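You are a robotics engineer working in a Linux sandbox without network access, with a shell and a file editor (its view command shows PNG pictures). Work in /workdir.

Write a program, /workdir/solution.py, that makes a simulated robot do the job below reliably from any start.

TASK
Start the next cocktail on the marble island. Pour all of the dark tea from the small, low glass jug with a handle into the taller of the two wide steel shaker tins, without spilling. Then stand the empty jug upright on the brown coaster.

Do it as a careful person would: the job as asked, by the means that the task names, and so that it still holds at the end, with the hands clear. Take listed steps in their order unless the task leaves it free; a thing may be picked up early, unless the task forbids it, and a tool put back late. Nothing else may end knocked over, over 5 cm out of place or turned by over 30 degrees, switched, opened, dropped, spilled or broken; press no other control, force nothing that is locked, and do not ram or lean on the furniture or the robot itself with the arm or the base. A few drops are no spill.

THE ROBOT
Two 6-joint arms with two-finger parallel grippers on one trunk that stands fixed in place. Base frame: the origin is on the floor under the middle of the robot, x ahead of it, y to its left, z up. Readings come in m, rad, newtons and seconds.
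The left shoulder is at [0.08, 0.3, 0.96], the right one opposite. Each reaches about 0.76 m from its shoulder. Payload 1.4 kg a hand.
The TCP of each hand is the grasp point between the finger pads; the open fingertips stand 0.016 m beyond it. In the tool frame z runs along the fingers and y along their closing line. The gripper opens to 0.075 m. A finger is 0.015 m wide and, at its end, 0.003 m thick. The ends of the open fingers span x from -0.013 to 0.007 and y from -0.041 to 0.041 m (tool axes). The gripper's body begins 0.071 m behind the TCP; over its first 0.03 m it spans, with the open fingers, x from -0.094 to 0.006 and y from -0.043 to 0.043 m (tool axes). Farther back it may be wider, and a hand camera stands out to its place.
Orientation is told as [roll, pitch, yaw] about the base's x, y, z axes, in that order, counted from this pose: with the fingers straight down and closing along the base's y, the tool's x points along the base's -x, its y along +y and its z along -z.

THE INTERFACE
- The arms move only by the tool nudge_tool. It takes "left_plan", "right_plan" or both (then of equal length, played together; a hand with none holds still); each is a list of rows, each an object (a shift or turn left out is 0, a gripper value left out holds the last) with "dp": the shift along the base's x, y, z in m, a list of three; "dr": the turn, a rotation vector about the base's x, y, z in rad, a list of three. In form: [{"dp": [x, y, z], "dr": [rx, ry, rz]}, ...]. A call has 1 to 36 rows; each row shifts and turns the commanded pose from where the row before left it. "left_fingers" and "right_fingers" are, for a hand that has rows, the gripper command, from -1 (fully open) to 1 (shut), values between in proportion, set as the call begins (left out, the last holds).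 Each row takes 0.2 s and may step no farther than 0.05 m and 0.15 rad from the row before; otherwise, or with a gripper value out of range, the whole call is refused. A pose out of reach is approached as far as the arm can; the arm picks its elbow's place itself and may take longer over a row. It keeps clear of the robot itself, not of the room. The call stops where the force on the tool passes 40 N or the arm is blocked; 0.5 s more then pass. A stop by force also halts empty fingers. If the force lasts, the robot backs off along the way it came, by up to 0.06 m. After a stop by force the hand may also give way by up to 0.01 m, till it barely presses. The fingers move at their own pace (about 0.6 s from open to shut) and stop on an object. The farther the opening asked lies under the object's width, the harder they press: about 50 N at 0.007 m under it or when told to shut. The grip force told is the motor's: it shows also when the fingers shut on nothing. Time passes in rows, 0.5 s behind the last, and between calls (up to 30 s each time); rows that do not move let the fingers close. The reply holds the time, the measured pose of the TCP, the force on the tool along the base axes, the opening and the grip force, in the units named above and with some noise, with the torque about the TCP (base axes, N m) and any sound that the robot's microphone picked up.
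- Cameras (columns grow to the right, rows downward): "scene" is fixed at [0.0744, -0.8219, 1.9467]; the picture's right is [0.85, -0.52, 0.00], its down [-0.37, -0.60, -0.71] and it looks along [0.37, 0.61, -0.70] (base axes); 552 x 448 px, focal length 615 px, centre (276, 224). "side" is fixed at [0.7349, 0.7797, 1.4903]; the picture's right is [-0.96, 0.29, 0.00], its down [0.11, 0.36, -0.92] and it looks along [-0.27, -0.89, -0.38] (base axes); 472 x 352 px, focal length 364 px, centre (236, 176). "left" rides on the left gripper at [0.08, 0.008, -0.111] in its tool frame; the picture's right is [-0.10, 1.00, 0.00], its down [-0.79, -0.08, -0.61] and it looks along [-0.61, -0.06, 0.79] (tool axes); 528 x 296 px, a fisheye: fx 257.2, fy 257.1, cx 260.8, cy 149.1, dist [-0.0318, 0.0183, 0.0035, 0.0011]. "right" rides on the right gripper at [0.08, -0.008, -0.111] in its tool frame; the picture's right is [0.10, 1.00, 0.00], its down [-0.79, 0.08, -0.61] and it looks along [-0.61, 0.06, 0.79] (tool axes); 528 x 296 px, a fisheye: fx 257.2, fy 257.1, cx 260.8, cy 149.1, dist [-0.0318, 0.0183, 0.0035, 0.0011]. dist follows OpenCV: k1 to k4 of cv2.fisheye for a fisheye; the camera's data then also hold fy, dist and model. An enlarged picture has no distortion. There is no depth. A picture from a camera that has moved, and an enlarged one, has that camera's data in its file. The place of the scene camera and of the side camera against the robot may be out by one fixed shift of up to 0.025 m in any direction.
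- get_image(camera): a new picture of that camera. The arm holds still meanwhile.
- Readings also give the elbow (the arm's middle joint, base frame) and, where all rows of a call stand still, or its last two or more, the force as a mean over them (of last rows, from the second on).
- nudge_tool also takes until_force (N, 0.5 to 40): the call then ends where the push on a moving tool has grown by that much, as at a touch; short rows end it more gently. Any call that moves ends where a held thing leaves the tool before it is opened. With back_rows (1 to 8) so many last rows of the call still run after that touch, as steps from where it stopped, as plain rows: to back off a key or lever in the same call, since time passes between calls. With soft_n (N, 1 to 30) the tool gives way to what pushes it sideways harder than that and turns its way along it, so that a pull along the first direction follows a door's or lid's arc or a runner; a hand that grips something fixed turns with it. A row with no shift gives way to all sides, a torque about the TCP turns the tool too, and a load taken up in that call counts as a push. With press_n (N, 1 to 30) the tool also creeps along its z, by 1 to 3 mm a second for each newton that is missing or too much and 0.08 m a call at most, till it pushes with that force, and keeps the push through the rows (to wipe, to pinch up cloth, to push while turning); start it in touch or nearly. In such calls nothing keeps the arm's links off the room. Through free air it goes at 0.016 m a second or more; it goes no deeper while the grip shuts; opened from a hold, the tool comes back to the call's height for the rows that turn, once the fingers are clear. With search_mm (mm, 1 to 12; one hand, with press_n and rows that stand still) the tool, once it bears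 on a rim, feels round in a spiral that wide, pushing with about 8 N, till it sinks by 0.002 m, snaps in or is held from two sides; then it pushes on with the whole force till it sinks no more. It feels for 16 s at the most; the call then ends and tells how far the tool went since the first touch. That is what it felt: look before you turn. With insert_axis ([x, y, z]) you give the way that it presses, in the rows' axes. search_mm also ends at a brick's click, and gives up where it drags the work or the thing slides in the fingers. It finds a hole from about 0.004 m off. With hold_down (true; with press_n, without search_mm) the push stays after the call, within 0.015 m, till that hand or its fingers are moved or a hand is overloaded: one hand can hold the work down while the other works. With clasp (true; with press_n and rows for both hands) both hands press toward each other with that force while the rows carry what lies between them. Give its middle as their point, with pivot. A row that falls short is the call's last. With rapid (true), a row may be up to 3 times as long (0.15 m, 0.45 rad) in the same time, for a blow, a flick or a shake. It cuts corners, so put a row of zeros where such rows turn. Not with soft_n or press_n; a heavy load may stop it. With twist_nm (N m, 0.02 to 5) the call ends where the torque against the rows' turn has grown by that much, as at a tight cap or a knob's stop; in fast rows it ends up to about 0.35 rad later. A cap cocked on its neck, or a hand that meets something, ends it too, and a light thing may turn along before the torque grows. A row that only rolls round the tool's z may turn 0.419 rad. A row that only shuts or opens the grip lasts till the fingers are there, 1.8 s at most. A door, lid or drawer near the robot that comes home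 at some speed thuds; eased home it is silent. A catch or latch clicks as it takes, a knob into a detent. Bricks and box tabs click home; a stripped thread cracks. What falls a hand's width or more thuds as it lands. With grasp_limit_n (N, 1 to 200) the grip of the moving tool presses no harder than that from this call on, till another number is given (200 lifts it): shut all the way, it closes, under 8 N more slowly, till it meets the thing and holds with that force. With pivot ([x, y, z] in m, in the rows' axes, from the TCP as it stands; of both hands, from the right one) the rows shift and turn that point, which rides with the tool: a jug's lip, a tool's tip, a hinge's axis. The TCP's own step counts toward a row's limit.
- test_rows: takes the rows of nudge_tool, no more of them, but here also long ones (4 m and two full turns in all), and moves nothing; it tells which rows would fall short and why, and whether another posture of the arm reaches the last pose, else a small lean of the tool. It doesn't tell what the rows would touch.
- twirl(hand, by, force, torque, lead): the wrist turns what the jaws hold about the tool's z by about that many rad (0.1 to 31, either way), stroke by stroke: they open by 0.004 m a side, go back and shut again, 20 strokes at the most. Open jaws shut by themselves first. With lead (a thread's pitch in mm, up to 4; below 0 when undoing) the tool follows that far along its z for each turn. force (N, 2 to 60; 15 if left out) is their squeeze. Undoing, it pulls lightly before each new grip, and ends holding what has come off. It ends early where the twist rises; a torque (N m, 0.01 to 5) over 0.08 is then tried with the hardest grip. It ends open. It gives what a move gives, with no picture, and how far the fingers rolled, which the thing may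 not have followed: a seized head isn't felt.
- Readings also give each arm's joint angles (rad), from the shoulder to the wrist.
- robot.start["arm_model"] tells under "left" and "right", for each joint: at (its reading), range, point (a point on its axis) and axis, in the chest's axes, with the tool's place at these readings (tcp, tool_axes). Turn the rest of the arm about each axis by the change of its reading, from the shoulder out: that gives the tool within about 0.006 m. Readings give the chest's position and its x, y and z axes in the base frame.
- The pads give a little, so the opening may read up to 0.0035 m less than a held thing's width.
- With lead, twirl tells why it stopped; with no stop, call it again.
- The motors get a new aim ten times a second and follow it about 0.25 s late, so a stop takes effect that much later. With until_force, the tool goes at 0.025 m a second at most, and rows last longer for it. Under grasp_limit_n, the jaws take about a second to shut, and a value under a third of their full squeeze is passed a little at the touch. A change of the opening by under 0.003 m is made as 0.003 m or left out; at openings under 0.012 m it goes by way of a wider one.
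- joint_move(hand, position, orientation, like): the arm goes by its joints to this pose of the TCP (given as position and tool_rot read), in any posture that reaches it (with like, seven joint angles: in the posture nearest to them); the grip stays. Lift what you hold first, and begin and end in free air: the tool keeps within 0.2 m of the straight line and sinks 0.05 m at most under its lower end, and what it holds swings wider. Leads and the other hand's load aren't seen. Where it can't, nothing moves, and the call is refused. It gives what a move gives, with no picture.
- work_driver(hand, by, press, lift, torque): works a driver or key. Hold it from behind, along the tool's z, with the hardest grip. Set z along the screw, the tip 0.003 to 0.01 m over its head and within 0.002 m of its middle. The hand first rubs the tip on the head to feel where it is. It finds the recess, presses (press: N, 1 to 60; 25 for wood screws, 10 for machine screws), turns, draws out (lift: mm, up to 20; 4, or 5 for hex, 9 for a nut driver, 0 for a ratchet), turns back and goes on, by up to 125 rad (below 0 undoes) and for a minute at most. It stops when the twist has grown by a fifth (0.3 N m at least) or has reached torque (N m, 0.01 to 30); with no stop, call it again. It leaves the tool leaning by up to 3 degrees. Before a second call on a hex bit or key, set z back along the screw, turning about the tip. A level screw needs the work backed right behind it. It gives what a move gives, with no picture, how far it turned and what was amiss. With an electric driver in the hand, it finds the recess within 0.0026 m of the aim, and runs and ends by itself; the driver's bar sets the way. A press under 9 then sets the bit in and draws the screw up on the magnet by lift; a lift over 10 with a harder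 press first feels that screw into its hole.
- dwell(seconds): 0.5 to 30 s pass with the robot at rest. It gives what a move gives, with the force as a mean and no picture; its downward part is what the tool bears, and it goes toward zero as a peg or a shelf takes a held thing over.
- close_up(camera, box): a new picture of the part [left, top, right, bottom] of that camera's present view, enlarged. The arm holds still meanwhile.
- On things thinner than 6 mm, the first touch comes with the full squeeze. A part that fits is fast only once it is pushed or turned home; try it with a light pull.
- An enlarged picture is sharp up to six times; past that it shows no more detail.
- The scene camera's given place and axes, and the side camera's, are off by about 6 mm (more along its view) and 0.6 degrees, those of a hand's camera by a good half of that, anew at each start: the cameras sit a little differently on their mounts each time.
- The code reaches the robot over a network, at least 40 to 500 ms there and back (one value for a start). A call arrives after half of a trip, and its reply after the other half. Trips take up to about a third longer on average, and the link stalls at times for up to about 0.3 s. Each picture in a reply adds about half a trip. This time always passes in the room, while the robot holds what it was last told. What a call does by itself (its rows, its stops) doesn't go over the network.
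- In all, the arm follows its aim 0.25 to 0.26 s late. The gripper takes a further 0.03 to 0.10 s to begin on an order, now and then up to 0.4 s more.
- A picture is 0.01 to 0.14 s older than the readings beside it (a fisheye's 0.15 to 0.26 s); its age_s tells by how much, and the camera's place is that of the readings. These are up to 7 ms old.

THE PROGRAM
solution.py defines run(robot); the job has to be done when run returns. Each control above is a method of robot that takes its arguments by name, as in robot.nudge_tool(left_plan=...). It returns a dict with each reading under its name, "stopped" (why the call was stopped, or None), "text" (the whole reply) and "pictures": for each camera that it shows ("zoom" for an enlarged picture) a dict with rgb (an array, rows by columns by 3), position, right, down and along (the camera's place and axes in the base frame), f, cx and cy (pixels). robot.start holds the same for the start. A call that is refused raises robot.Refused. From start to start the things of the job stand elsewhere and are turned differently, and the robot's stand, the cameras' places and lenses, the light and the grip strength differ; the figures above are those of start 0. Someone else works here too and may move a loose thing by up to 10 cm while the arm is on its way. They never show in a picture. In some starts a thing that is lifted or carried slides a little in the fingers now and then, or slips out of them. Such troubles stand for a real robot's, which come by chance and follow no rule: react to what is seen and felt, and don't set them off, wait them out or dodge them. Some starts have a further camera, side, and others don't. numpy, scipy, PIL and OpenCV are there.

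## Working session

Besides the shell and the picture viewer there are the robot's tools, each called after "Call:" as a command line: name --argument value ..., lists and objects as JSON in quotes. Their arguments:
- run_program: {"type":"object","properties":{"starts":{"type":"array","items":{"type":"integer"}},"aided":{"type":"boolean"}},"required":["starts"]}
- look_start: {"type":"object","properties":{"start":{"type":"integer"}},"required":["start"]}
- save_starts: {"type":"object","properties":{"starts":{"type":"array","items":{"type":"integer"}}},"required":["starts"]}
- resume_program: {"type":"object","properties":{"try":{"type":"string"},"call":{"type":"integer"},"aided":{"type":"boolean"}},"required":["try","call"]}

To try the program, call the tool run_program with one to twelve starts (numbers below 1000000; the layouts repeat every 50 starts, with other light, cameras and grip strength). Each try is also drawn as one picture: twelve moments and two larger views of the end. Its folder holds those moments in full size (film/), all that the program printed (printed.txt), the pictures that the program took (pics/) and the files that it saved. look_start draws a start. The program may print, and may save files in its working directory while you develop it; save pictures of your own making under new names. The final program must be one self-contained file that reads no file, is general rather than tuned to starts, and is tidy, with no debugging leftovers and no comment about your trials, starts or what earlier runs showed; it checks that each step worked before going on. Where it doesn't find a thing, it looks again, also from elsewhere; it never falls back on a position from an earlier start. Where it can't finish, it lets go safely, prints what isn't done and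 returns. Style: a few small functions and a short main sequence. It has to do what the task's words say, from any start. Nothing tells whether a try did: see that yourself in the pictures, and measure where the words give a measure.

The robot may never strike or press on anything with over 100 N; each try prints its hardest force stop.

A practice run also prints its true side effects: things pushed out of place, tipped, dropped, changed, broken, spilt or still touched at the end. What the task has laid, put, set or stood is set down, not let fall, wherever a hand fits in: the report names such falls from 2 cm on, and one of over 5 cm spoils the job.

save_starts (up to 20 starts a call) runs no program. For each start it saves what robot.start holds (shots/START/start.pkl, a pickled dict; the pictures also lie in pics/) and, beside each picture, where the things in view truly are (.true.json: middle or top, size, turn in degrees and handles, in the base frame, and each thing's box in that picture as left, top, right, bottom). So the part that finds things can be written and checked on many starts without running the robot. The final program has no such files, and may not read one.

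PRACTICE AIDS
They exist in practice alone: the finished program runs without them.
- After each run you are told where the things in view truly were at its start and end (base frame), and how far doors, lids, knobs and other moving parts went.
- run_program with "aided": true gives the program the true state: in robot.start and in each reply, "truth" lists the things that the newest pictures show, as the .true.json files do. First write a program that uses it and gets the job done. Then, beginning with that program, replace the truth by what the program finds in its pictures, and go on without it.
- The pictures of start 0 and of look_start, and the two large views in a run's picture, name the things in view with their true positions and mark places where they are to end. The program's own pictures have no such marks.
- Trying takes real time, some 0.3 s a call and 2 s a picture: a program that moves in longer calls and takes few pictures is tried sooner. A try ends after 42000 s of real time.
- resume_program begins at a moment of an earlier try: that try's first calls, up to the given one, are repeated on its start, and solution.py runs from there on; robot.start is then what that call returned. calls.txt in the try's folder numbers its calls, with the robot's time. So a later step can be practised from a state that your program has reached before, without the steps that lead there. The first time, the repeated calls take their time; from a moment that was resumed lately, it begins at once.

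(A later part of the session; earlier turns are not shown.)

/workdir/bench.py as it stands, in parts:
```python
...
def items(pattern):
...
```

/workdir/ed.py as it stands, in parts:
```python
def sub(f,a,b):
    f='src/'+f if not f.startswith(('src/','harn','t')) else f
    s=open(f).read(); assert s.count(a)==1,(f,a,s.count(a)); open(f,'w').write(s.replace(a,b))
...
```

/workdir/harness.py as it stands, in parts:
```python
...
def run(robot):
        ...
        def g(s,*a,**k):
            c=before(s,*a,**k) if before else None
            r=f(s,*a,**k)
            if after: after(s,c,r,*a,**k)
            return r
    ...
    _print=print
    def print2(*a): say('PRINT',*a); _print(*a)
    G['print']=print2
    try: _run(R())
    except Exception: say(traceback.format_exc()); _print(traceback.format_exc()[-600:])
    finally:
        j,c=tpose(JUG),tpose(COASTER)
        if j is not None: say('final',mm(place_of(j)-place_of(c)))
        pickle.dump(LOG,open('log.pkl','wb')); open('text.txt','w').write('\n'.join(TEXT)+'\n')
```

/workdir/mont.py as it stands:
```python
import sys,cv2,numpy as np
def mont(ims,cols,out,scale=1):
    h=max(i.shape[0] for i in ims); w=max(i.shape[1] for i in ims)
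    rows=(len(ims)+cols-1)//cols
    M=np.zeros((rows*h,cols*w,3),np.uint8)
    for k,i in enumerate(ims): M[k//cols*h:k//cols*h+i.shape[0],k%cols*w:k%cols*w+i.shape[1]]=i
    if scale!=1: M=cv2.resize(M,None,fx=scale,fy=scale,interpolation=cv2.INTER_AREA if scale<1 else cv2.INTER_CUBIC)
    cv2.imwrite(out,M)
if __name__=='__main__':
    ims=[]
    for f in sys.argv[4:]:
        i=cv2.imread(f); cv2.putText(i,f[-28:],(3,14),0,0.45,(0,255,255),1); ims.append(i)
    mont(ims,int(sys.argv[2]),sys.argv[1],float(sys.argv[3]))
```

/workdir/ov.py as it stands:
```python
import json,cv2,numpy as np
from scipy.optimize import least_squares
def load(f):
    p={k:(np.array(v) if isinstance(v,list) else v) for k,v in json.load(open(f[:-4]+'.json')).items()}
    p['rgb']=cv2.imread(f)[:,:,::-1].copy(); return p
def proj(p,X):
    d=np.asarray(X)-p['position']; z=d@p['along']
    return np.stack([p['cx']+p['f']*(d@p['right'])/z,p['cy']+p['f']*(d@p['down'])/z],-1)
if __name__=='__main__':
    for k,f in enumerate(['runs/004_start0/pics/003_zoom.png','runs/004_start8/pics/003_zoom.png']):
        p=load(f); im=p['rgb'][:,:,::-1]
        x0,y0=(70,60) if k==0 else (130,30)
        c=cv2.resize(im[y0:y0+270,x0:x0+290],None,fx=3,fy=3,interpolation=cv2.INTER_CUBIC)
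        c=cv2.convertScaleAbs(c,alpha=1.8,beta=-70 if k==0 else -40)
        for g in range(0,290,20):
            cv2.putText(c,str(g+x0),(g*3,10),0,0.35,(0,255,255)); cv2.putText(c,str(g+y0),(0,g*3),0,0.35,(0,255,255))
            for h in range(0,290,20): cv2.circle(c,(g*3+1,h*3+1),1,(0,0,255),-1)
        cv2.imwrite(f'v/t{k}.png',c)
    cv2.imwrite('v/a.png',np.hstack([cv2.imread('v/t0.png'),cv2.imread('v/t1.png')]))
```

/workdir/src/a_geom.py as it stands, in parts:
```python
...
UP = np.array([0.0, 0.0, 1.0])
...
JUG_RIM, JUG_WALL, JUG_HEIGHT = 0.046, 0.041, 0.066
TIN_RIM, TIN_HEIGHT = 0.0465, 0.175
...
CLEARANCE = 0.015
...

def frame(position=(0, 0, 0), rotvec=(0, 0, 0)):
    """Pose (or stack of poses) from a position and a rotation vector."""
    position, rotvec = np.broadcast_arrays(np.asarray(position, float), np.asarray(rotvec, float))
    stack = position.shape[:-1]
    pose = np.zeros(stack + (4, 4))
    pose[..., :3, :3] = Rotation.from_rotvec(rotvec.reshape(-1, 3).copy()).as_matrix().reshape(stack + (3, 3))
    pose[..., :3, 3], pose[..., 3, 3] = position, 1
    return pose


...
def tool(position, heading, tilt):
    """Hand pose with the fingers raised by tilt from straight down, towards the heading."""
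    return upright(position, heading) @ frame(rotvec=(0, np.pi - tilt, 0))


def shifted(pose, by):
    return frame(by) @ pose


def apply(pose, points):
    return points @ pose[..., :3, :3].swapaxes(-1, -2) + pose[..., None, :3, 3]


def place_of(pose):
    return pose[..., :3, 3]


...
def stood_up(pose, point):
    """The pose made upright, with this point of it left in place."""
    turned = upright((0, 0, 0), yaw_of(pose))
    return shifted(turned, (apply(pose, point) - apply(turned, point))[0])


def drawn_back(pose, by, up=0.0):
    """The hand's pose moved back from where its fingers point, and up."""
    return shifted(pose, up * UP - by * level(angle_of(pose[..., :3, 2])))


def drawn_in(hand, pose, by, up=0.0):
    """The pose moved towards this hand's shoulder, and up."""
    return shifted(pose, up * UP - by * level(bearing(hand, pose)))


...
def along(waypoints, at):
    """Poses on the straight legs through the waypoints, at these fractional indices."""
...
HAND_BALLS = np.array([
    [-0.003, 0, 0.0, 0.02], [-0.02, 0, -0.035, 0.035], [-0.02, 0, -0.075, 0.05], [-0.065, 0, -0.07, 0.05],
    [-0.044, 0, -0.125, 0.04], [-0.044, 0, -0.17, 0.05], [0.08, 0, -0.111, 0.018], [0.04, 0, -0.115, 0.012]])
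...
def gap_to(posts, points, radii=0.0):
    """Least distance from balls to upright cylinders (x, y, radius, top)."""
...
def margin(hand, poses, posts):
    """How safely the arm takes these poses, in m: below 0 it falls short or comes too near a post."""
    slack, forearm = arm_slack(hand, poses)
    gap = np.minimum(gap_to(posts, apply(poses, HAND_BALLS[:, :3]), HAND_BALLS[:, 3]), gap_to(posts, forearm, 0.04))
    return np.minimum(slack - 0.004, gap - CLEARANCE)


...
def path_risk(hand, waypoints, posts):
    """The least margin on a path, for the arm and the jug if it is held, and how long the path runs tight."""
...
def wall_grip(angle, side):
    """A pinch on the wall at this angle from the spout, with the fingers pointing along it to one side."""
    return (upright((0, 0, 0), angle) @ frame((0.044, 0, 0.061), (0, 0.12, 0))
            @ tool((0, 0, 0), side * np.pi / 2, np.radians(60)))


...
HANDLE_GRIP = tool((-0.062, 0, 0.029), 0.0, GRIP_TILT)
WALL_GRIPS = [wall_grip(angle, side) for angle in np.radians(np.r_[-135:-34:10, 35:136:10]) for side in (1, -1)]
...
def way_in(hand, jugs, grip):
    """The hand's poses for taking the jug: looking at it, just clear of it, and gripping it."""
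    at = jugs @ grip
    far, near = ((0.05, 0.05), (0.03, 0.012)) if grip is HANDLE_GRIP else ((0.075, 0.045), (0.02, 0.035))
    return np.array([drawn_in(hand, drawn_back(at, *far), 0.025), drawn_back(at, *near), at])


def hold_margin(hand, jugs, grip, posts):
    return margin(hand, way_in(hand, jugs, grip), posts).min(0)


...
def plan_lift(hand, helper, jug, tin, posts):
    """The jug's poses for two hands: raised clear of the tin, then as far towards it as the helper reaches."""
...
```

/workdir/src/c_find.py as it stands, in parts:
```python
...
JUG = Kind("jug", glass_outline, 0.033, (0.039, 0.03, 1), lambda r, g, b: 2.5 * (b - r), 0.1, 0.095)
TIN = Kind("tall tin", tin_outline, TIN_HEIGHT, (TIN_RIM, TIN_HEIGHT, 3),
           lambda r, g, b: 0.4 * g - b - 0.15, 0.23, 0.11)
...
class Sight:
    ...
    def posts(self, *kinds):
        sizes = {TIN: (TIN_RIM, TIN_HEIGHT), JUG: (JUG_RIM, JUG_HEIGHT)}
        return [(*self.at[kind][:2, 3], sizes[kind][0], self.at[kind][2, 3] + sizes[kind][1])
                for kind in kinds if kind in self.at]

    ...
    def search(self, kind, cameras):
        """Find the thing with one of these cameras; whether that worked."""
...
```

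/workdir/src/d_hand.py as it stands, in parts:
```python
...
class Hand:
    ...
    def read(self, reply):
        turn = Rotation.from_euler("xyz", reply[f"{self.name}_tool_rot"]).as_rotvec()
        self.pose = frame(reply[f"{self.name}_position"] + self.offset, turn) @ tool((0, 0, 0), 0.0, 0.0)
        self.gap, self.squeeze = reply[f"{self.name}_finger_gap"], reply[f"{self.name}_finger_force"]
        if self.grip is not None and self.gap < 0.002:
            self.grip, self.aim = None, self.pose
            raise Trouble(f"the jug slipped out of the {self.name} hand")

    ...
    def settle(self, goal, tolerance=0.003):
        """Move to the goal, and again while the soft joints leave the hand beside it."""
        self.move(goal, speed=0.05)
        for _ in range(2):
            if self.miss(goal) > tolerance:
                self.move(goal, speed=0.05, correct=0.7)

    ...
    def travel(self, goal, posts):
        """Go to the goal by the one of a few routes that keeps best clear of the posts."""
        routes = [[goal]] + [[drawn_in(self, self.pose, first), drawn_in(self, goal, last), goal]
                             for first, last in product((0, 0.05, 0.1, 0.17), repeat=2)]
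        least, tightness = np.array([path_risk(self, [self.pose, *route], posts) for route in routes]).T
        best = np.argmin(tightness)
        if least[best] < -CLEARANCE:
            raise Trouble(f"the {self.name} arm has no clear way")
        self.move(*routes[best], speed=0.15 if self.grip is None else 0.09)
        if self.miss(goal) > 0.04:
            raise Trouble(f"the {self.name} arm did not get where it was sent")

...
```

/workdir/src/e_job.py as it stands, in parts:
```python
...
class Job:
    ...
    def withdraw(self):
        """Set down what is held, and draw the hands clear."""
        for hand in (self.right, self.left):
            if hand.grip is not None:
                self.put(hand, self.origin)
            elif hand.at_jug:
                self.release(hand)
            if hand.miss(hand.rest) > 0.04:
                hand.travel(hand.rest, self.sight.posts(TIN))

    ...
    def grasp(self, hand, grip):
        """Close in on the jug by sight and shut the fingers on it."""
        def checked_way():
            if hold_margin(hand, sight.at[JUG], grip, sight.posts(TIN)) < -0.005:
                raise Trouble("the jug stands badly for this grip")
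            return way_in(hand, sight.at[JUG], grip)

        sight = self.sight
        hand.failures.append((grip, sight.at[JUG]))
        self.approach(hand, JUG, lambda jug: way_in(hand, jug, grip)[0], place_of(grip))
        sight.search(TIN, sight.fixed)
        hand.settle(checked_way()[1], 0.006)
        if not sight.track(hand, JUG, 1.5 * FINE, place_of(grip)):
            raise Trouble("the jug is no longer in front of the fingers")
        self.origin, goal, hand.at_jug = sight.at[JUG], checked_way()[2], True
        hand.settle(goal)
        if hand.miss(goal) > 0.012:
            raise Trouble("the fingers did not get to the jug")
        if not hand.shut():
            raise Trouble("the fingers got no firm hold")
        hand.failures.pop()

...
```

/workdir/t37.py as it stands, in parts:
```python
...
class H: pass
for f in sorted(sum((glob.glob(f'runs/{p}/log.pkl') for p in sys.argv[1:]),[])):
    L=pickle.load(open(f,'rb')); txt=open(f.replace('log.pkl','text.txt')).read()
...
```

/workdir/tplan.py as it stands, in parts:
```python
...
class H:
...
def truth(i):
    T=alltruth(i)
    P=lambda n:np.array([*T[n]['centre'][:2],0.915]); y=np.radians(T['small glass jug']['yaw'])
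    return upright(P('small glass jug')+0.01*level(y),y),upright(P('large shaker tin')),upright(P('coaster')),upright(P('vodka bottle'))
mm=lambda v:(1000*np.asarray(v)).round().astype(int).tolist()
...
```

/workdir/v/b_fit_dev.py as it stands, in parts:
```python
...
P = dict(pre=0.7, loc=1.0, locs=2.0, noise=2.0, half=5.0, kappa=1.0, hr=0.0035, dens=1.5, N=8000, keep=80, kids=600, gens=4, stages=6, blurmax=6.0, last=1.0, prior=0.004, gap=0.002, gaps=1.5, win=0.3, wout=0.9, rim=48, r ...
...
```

View /workdir/runs/041_start23/film.png

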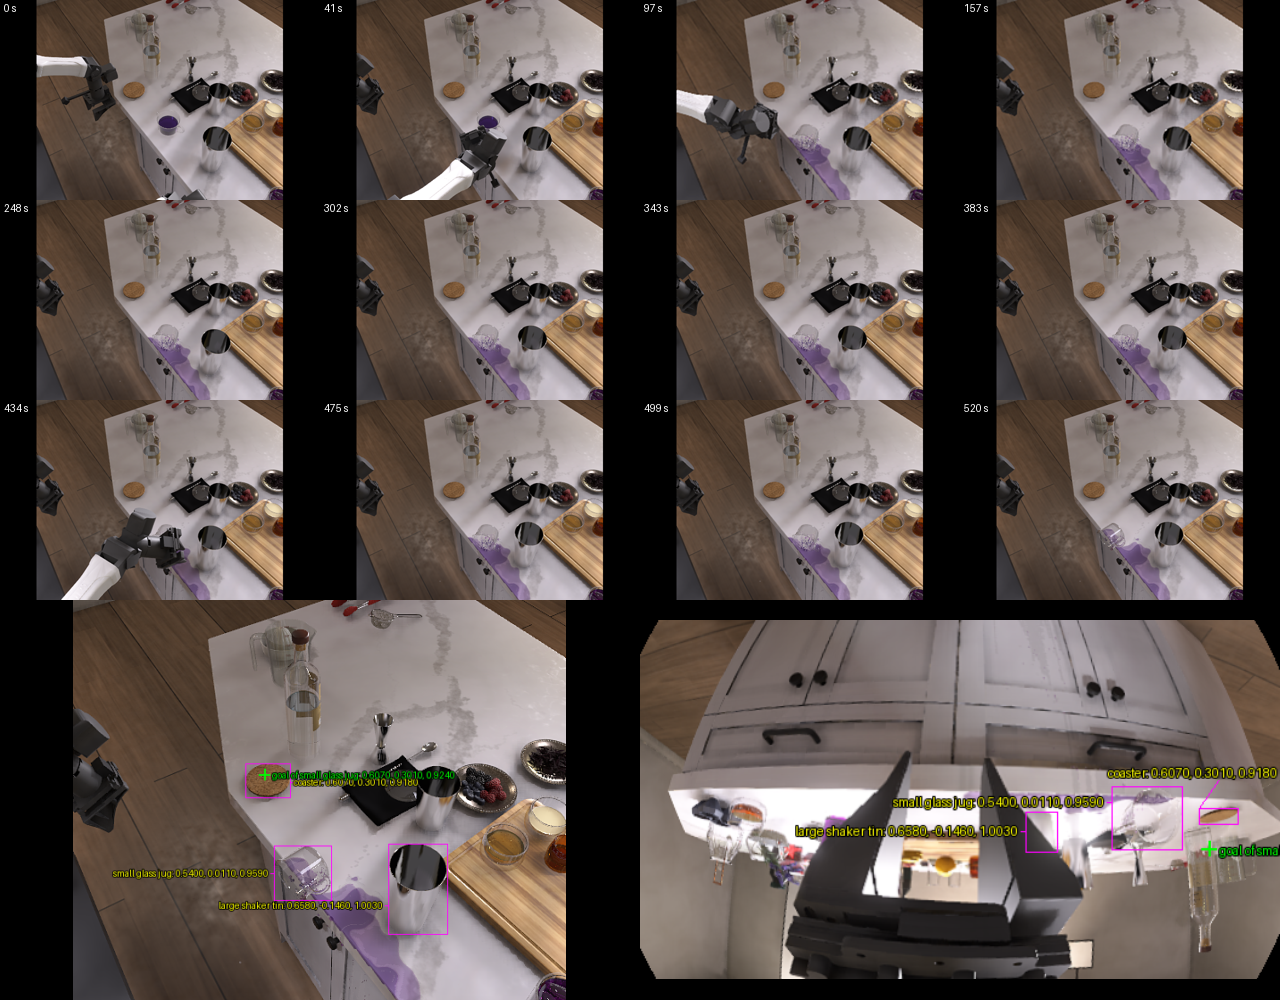

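```bash
cd /workdir && export OMP_NUM_THREADS=1 && cat > t38.py <<'E'
exec(open('dv.py').read())
def tcp(z,name):
    s=1 if name=='left' else -1
    Ct=np.array([[-0.10*s,1,0],[-0.79,-0.08*s,-0.61],[-0.61,-0.06*s,0.79]]); u,_,v=np.linalg.svd(Ct); Ct=u@v
    return Ct,np.array([0.08,0.008*s,-0.111])
import re
# the zoom's axes differ from the camera's, so use the wanted grip for the orientation and the camera's place for the position
R=[]
for f in sorted(sum((glob.glob(f'runs/{p}/log.pkl') for p in sys.argv[1:]),[])):
    L=pickle.load(open(f,'rb')); g=None
    for l in open(f.replace('log.pkl','text.txt')):
        m=re.search(r'take (\w+) (H|W-?\d+)',l)
        if m: g=m[2]; n=0
        if ' miss ' in l or 'PRINT' in l: g=None
        m=re.search(r'#(\d+) (left|right) jug s(8|13) q',l)
        if m and g and g!='H' and 'REJECT' not in l:
            e=L[int(m[1])]; a=np.radians(int(g[1:])); rel=np.array(e['z']['position'])
            jug=stood_up(e['fit'],np.array([0.044*np.cos(a),0.044*np.sin(a),0.061])); best=None
            for side in (1,-1):
                G=wall_grip(a,side); P=jug@G; cam=tcp(0,m[2])[1]; p=rel-P[:3,:3]@cam
                d=np.linalg.inv(jug)[:3]@np.r_[p,1]-place_of(G)
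                if best is None or np.linalg.norm(d)<np.linalg.norm(best[0]): best=d,G
            tilt=np.degrees(np.arccos(e['fit'][2,2]))
            # exact: in the fitted jug's own frame
            d,G=best; camj=np.linalg.inv(e['fit'])[:3]@np.r_[rel,1]
            R.append((int(m[3]),1000*d[2],1000*(camj-G[:3,:3]@cam-place_of(G))[2],tilt,f.split('/')[1],m[2],g))
for s in (13,8):
    z=np.array([r[1] for r in R if r[0]==s]); print(s,len(z),np.percentile(z,[0,2,10,50,90,100]).round())
    print([(round(r[1]),r[4][4:],r[5],r[6]) for r in sorted((r for r in R if r[0]==s),key=lambda r:r[1])[:6]])
G=wall_grip(0,1); tips=np.array([[x,y,0.016] for x in(-0.013,0.007) for y in(-0.02,-0.017,0.017,0.02)]); print((apply(G,tips)[:,2]-JUG_HEIGHT)*1000)
E
python t38.py '036_*' '037_*' '038_*' '039_*' '040_*' '041_*'; sed -n 22,40p runs/041_start23/calls.txt | cut -c1-250
```

```text
13 171 [-10.  19.  39.  45.  53.  79.]
[(-10, 'start23', 'right', 'W42'), (3, 'start23', 'right', 'W105'), (13, 'start23', 'right', 'W-135'), (16, 'start23', 'right', 'W42'), (24, 'start23', 'left', 'W-65'), (31, 'start23', 'right', 'W-35')]
8 161 [17. 24. 28. 35. 38. 41.]
[(17, 'start23', 'right', 'W-35'), (18, 'start23', 'right', 'W55'), (22, 'start22', 'left', 'W35'), (23, 'start23', 'right', 'W52'), (24, 'start88', 'left', 'W135'), (25, 'start23', 'right', 'W-35')]
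[ -4.159  -3.8     0.27    0.629 -21.355 -20.996 -16.926 -16.567]
22 33.9 s nudge_tool
23 38.2 s nudge_tool
24 39.4 s dwell
25 39.5 s close_up
26 41.5 s get_image
27 41.8 s close_up
28 45.6 s nudge_tool
29 46.9 s nudge_tool
30 48.4 s nudge_tool
31 49.5 s dwell
32 49.6 s close_up
33 56.0 s nudge_tool
34 56.2 s get_image
35 56.5 s close_up
36 57.2 s get_image
37 57.5 s close_up
38 59.1 s close_up
39 60.8 s close_up
40 62.5 s get_image
```

```bash
cd /workdir && export OMP_NUM_THREADS=1 && cat tplan.py | head -60; diff -rq src src_v4; grep -n "at_jug" src/*.py
```

```text
exec(open('src/a_geom.py').read())
import json,glob,time,sys
class H:
    def __init__(s,name,off=0): s.name=name; s.shoulder=SHOULDERS[name]+off; s.offset=off+np.zeros(3); s.grip=None; s.failures=[]
def alltruth(i):
    T={}
    for f in glob.glob(f'shots/{i}/pics/*.true.json'):
        for t in json.load(open(f))['things']: T[t['name']]=t
    return T
def truth(i):
    T=alltruth(i)
    P=lambda n:np.array([*T[n]['centre'][:2],0.915]); y=np.radians(T['small glass jug']['yaw'])
    return upright(P('small glass jug')+0.01*level(y),y),upright(P('large shaker tin')),upright(P('coaster')),upright(P('vodka bottle'))
mm=lambda v:(1000*np.asarray(v)).round().astype(int).tolist()
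if __name__=='__main__':
  worst=float(sys.argv[1])
  for i in range(40):
    jug,tin,co,bo=truth(i); posts=[(*place_of(tin)[:2],TIN_RIM,1.09)]
    L,R=H('left',worst*np.array([-0.008,0.012,-0.03])),H('right',worst*np.array([-0.008,-0.012,-0.03]))
    o=f'{i:2d} y{np.degrees(yaw_of(jug)):4.0f}'
    for k in range(6):
        J=free_poses(jug,tin,co); mv=plan_move(J,lift_risks(R,L,J,posts).min(0),[L,R],posts)
        if mv is None: break
        h,g,goal=mv; o+=f" {h.name[0]}{'H' if g is HANDLE_GRIP else 'W'}{mm(hold_margin(h,jug,g,posts))}>{mm(hold_margin(h,goal,g,posts))}"; jug=goal
    pinch=HELPER_GRIPS[np.argmin(lift_risks(R,L,jug,posts))]; R.grip=HANDLE_GRIP; t0=time.time()
    top,ho=plan_lift(R,L,pinch,jug,tin,posts); P=along([jug,top],np.linspace(0,1,11))
    print(f"{o:38s} y{np.degrees(yaw_of(jug)):3.0f} {mm(hold_margin(R,jug,HANDLE_GRIP,posts))} {mm(hold_margin(L,jug,pinch,posts))} room {mm(room_between(R,jug@HANDLE_GRIP,L,jug@pinch))} top {mm(place_of(top)[:2])} gap {mm(gap_to(posts,apply(P,JUG_POINTS)).min())} L{mm(margin(L,shifted(top@pinch,0.05*UP),posts))} two {mm(np.linalg.norm(place_of(top)-place_of(jug))+apart(top,ho))} left {mm(apart(ho,beside(R,tin)))}".replace(', ',','))
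print(time.time()-t0)
Files src/a_geom.py and src_v4/a_geom.py differ
Files src/b_fit.py and src_v4/b_fit.py differ
Files src/c_find.py and src_v4/c_find.py differ
Files src/d_hand.py and src_v4/d_hand.py differ
Files src/e_job.py and src_v4/e_job.py differ
src/d_hand.py:17:        self.at_jug = False         # whether the fingers stand astride the jug's wall or handle
src/d_hand.py:115:                self.at_jug = False
src/e_job.py:22:            elif hand.at_jug:
src/e_job.py:70:        self.origin, goal, hand.at_jug = sight.at[JUG], checked_way()[2], True
```

```bash
cd /workdir && export OMP_NUM_THREADS=1 && python - <<'E'
from ed import *
sub('a_geom.py','((0.075, 0.045), (0.02, 0.035))','((0.075, 0.052), (0.02, 0.042))')
sub('d_hand.py',"# whether the fingers stand astride the jug's wall or handle","# whether the fingers are so near the jug that they must rise to leave it")
sub('e_job.py','''        hand.settle(checked_way()[1], 0.006)
''','''        goal, hand.at_jug = checked_way()[1], True
        hand.settle(goal, 0.006)
''')
sub('e_job.py','''        self.origin, goal, hand.at_jug = sight.at[JUG], checked_way()[2], True
''','''        self.origin, goal = sight.at[JUG], checked_way()[2]
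''')
sub('e_job.py','''hand.travel(hand.rest, self.sight.posts(TIN))''','''hand.travel(hand.rest, self.sight.posts(TIN, JUG))''')
sub('d_hand.py','''        if least[best] < -CLEARANCE:''','''        if least[best] < min(-CLEARANCE, margin(self, self.pose, posts) - 0.005):''')
s=open('tplan.py').read()
s=s.replace("s.failures=[]","s.failures=[]; s.lean=np.zeros(3)").replace("top,ho=plan_lift(R,L,pinch,jug,tin,posts)","L.grip=pinch; top,ho=plan_lift(R,L,jug,tin,posts)")
open('tplan.py','w').write(s)
E
./mk.sh; cat > t39.py <<'E'
import sys; sys.argv=['x']; __name__='m'
exec(open('tplan.py').read())
def routes(h,pose,goal,ups): return [[goal]]+[[drawn_in(h,pose,a,u),drawn_in(h,goal,b),goal] for a,b,u in product((0,0.05,0.1,0.17),(0,0.05,0.1,0.17),ups)]
def jgap(pose,route,jp):
    w=[pose,*route]; P=along(w,np.linspace(0,len(w)-1,40*len(w))); g=gap_to(jp,apply(P,HAND_BALLS[:,:3]),HAND_BALLS[:,3]); return g[0],g.min()
rng=np.random.default_rng(0); R={}
for i in range(0,40,3):
    jug,tin,co,bo=truth(i); tp=[(*place_of(tin)[:2],TIN_RIM,1.09)]; jp=[(*place_of(jug)[:2],JUG_RIM,0.981)]
    for n in('left','right'):
        h=H(n); rest=tool(h.shoulder+(0.19,0,0.06),0.0,np.radians(25))
        for g in [HANDLE_GRIP]+WALL_GRIPS[::3]:
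            if hold_margin(h,jug,g,tp)<0.005: continue
            out=drawn_in(h,drawn_back(drawn_back(jug@g,0.015,0.04),0.055,0.012),0.015)
            for nm,p in(('out',out),('far',way_in(h,jug,g)[0]),('farlow',shifted(way_in(h,jug,g)[0],-0.02*UP))):
                for lab,posts,ups in(('old',tp,(0,)),('jug',tp+jp,(0,)),('up',tp+jp,(0,0.03))):
                    rs=routes(h,p,rest,ups); lt=np.array([path_risk(h,[p,*r],posts) for r in rs]); b=np.argmin(lt[:,1])
                    R.setdefault((nm,lab),[]).append((*jgap(p,rs[b],jp),lt[b,0]<min(-CLEARANCE,margin(h,p,posts)-0.005)))
for k,v in R.items():
    v=np.array(v,float); print(k,len(v),'start',mm(np.percentile(v[:,0],[0,10,50])),'path',mm(np.percentile(v[:,1],[0,10,50])),'refused',v[:,2].sum())
E
python t39.py & python tplan.py 1 | cut -c1-120 | awk 'NR%2==1 || /-[0-9]+>/ '; wait
```

```text
1237 solution.py
 0 y  21 rH55>54                       y 36 54 40 room 45 top [471,117] gap 141 L13 two 281 left 274
 2 y 163 rW37>27 rW50>33 rH36>72       y 43 72 48 room 51 top [449,103] gap 152 L20 two 281 left 293
 4 y  94 lW24>101                      y 42 46 104 room 47 top [417,108] gap 69 L31 two 296 left 132
 6 y -18 lW25>30                       y 35 34 50 room 39 top [475,130] gap 97 L15 two 273 left 220
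 8 y  90 lW42>48                       y 60 38 70 room 58 top [378,99] gap 122 L33 two 307 left 133
10 y -37 lH78>34                       y 23 73 89 room 27 top [414,56] gap 157 L23 two 262 left 211
12 y  90 rW30>51                       y 45 72 58 room 54 top [402,64] gap 125 L27 two 306 left 233
14 y -20 rH33>63                       y 33 63 28 room 42 top [473,93] gap 149 L7 two 281 left 265
16 y  27                               y 27 61 18 room 36 top [480,87] gap 150 L2 two 281 left 279
18 y  90 lW26>47                       y 52 32 86 room 56 top [409,94] gap 141 L30 two 311 left 177
20 y 178 lW26>47 lW65>101              y 50 53 104 room 53 top [393,72] gap 166 L27 two 302 left 140
22 y  90 rW-6>21 rW27>24               y 45 44 19 room 52 top [483,94] gap 92 L5 two 281 left 231
24 y -79 lW41>38 lH65>30 rH40>53       y 41 53 54 room 49 top [460,132] gap 88 L21 two 281 left 234
25 y  90 rW-6>21 rW20>21 rW20>12       y 30 40 7 room 24 top [502,94] gap 129 L4 two 281 left 243
26 y  -1 lH46>47                       y 14 56 72 room 19 top [413,53] gap 65 L22 two 277 left 127
28 y   4 rH34>49                       y 42 49 108 room 46 top [402,97] gap 82 L33 two 308 left 107
30 y 176 lW46>45 lW55>36               y 49 51 93 room 54 top [408,98] gap 80 L31 two 306 left 156
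32 y -79 lW53>81 lH89>43               y 26 41 91 room 25 top [428,97] gap 85 L27 two 278 left 142
34 y   1 rH46>95                       y 38 95 55 room 49 top [432,86] gap 179 L23 two 281 left 305
36 y 178 lW40>29 lW45>108              y 50 70 97 room 54 top [405,96] gap 163 L32 two 311 left 191
38 y-171 rW42>33 rW41>29               y 46 61 53 room 54 top [405,62] gap 107 L25 two 305 left 221
0.0443575382232666Traceback (most recent call last):
  File "/workdir/t39.py", line 2, in <module>
    exec(open('tplan.py').read())
    ~~~~^^^^^^^^^^^^^^^^^^^^^^^^^
  File "<string>", line 28, in <module>
NameError: name 't0' is not defined
```

```bash
cd /workdir && export OMP_NUM_THREADS=1 && sed -i '$ d' tplan.py && python t39.py & cd /workdir; export OMP_NUM_THREADS=1; sleep 1; python tplan.py 1 | cut -c1-60 > /tmp/new.txt; sed "s#exec(open('src/a_geom.py').read())#exec(open('src/a_geom.py').read().replace('0.052), (0.02, 0.042','0.045), (0.02, 0.035'))#" tplan.py > /tmp/tp_old.py; python /tmp/tp_old.py 1 | cut -c1-60 > /tmp/old.txt; paste /tmp/old.txt /tmp/new.txt | grep -E "W(-[0-9]+|1?[0-9]|2[0-4])>|>(1?[0-9]) |y ?-?[0-9]+ [0-9]+ 1?[0-9] "; wait
```

```text
('out', 'old') 90 start [44, 48, 52] path [44, 48, 52] refused 0.0
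('out', 'jug') 90 start [44, 48, 52] path [44, 48, 52] refused 0.0
('out', 'up') 90 start [44, 48, 52] path [44, 48, 52] refused 0.0
('far', 'old') 90 start [49, 55, 63] path [49, 55, 63] refused 0.0
('far', 'jug') 90 start [49, 55, 63] path [49, 55, 63] refused 0.0
('far', 'up') 90 start [49, 55, 63] path [49, 55, 63] refused 0.0
('farlow', 'old') 90 start [36, 44, 53] path [36, 44, 53] refused 0.0
('farlow', 'jug') 90 start [36, 44, 53] path [36, 44, 53] refused 0.0
('farlow', 'up') 90 start [36, 44, 53] path [36, 44, 53] refused 0.0
 4 y  94 lW28>105                      y 42 46 108 room 47 t	 4 y  94 lW24>101                      y 42 46 104 room 47 t
13 y -79 lW24>50 lH78>36               y 18 72 79 room 23 to	13 y -79 lW21>50 lH78>36               y 18 72 75 room 23 to
16 y  27                               y 27 61 20 room 36 to	16 y  27                               y 27 61 18 room 36 to
22 y  90 rW-5>23 rW30>26               y 45 44 22 room 52 to	22 y  90 rW-6>21 rW27>24               y 45 44 19 room 52 to
25 y  90 rW-5>23 rW20>23 rW20>13       y 30 40 8 room 24 top	25 y  90 rW-6>21 rW20>21 rW20>12       y 30 40 7 room 24 top
```

```bash
cd /workdir && export OMP_NUM_THREADS=1 && python - <<'E'
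from ed import *
sub('e_job.py','''hand.travel(hand.rest, self.sight.posts(TIN, JUG))''','''hand.travel(hand.rest, self.sight.posts(TIN))''')
sub('d_hand.py','''        if least[best] < min(-CLEARANCE, margin(self, self.pose, posts) - 0.005):''','''        if least[best] < -CLEARANCE:''')
E
./mk.sh; grep -E "take|miss|two|PATH|STOP|PRINT|grip q|lifted|slid|down|put" runs/041_start57/text.txt | cut -c1-150; echo; grep -E "two|PATH|STOP|PRINT|grip q|lifted|down|put" runs/041_start60/text.txt | cut -c1-150 | head -24
```

```text
1237 solution.py
 22    32 take left W-85 52 off [20, -3, 12]
 35    56   miss [1, 3, 0] 6 53 
 41    69   slid -92.0 -> 7.0 wanted 8 [(-90, -92), (8, 7)]
 53    84 take left W45 56 off [14, -1, 7]
 65   109   miss [-1, 0, 3] 4 53 
 67   110   slid -4.0 -> -4.0 wanted -2 [(-3, -4)]
 67   110 take right H 60 off [18, 7, 19]
 79   134   miss [2, 0, 2] 7 53 
 80   140   two 260 gaps 6 4 53 53
 81   142   two 271 gaps 6 4 53 52
 82   144   two 302 gaps 6 4 54 53
 83   144   #22 grip q0.17 [3, 2, 21] rot [-2.0, 4.0, -1.0] gap 0.0063 true tilt 20 z 1.097 p 302 tea 0.16
 85   154 PRINT Trouble while pouring the tea into the tall tin: the jug slid in the fingers as it was lifted.
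103   182 take left W45 53 off [11, -2, 9]
115   207   miss [0, -1, 3] 4 53 
117   208   slid 2.0 -> 2.0 wanted 2 [(1, 2)]
117   208 take right H 53 off [4, 9, 10]
130   232   miss [2, -1, 0] 7 54 
131   235   two 62 gaps 7 0 53 41
131   235   PATH 62 z -7
131   235   STOP right stopped in row 8 (left hand): the held thing left the tool;  [] [0.74, 0.57, 0.0, 1.42, 0.44, 2.05, 0.4]
133   239 PRINT Trouble while pouring the tea into the tall tin: the jug slipped out of the left hand.
151   266 take left W45 56 off [10, 0, 10]
163   291   miss [0, -2, 2] 6 53 
165   292   slid 0.0 -> 0.0 wanted 6 [(2, 0)]
165   292 take right H 49 off [5, 9, 11]
179   317   miss [1, 0, -1] 7 53 
180   322   two 195 gaps 6 0 53 37
180   322   PATH 195 z 90
180   322   STOP right stopped in row 23 (left hand): the held thing left the tool; [] [0.79, 0.19, 0.0, 1.6, 0.57, 2.12, 0.42]
182   329 PRINT Trouble while pouring the tea into the tall tin: the jug slipped out of the left hand.
200   355 take left W45 47 off [11, -3, 10]
212   380   miss [0, -3, 0] 6 53 
214   381   slid 2.0 -> 2.0 wanted 4 [(4, 2)]
214   381 take right H 42 off [6, 8, 11]
227   405   miss [3, -1, 1] 7 53 
228   412   two 256 gaps 6 5 53 53
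229   413   two 271 gaps 6 5 52 53
230   415   two 307 gaps 6 5 53 53
231   415   #53 grip q0.16 [3, 2, -1] rot [-1.0, 0.0, -0.0] gap 0.0065 true tilt 17 z 1.114 p 307 tea 0.13
233   420   STOP left  ["row 1: the arm can't take that pose from this posture; short by 0.0 m and 0.07 rad)"] [0.56, 0.2, 0.0, 1.16, 0.63, 1.46, -0.1
236   427   lifted [0.436, -0.008, 1.164] 17
242   432   #56 grip q0.17 [3, 2, 1] rot [-1.0, 3.0, -0.0] gap 0.0065 true tilt 14 z 1.102 p 444 tea 0.15
250   442   #60 grip q0.15 [4, 2, 1] rot [-0.0, -0.0, -1.0] gap 0.0065 true tilt 22 z 1.107 p 584 tea 0.12
254   447   #62 grip q0.15 [4, 2, 1] rot [0.0, -0.0, -1.0] gap 0.0065 true tilt 29 z 1.099 p 595 tea 0.11
258   456   #64 grip q0.13 [4, 5, 0] rot [0.0, -0.0, -2.0] gap 0.0065 true tilt 71 z 1.105 p 612 tea 0.08
262   462   #66 grip q0.13 [4, 5, 0] rot [-0.0, 1.0, -2.0] gap 0.0063 true tilt 91 z 1.115 p 631 tea 0.01
271   483   #68 grip q0.15 [4, 2, 2] rot [-1.0, 3.0, -0.0] gap 0.0061 true tilt 15 z 1.093 p 877 tea -0.04
273   483 put right [606, 52, 915] 5
281   500   down [-2, -1, 1]
286   509   put off by [5, 3, 16]
299   513 take left H 91 off [10, -1, 10]
311   541   miss [0, -1, -1] 6 53 
316   546   #79 grip q0.15 [-1, 0, -1] rot [-0.0, 1.0, 0.0] gap 0.0063 true tilt 2 z 0.943 p 52 tea -0.03
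320   552   #81 grip q0.15 [-1, 0, 0] rot [-0.0, 2.0, 0.0] gap 0.0063 true tilt 2 z 0.948 p 163 tea -0.04
321   555 put left [560, 251, 921] -5
327   565   down [-11, -3, 0]
331   572   put off by [-4, 1, -2]

 79   132   two 256 gaps 6 3 52 52
 80   134   two 270 gaps 6 3 51 52
 81   135   two 284 gaps 6 3 52 52
 82   135   #22 grip q0.10 [4, 0, 10] rot [-4.0, -1.0, -4.0] gap 0.0063 true tilt 22 z 1.101 p 284 tea 0.13
 87   146   lifted [0.43, -0.009, 1.152] 21
 93   151   #25 grip q0.15 [2, 1, 14] rot [-3.0, 3.0, -1.0] gap 0.0057 true tilt 20 z 1.089 p 422 tea 0.12
 93   151 PRINT Trouble while pouring the tea into the tall tin: the jug has slid in the fingers.
 93   151 put right [601, 17, 915] 9
 99   165   down [-4, -1, 0]
103   173   put off by [1, 4, 12]
137   231   two 254 gaps 6 6 52 52
138   232   two 269 gaps 6 5 52 52
139   234   two 303 gaps 6 5 52 52
140   234   #36 grip q0.16 [1, 1, 2] rot [-1.0, 5.0, -0.0] gap 0.0065 true tilt 16 z 1.114 p 303 tea 0.23
145   246   lifted [0.447, -0.005, 1.164] 16
151   251   #39 grip q0.16 [1, 1, 1] rot [-1.0, 4.0, 0.0] gap 0.0065 true tilt 9 z 1.102 p 435 tea 0.30
157   259   #42 grip q0.16 [0, 1, 1] rot [-1.0, 5.0, -0.0] gap 0.0065 true tilt 20 z 1.102 p 568 tea 0.21
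161   264   #44 grip q0.14 [0, 1, 1] rot [-0.0, 4.0, 0.0] gap 0.0065 true tilt 29 z 1.092 p 586 tea 0.25
165   272   #46 grip q0.12 [0, 2, 1] rot [-1.0, 5.0, 0.0] gap 0.0065 true tilt 70 z 1.092 p 607 tea 0.11
169   279   #48 grip q0.13 [1, 2, -1] rot [-1.0, 3.0, -1.0] gap 0.0063 true tilt 91 z 1.118 p 617 tea 0.00
178   298   #50 grip q0.14 [0, 1, 1] rot [-0.0, -2.0, -0.0] gap 0.0063 true tilt 8 z 1.115 p 845 tea -0.03
187   308   #54 grip q0.14 [1, 0, 4] rot [0.0, -4.0, 0.0] gap 0.0063 true tilt 11 z 0.965 p 1182 tea 0.02
188   311 put right [550, 174, 921] 46
193   319   down [-8, -2, 1]
```

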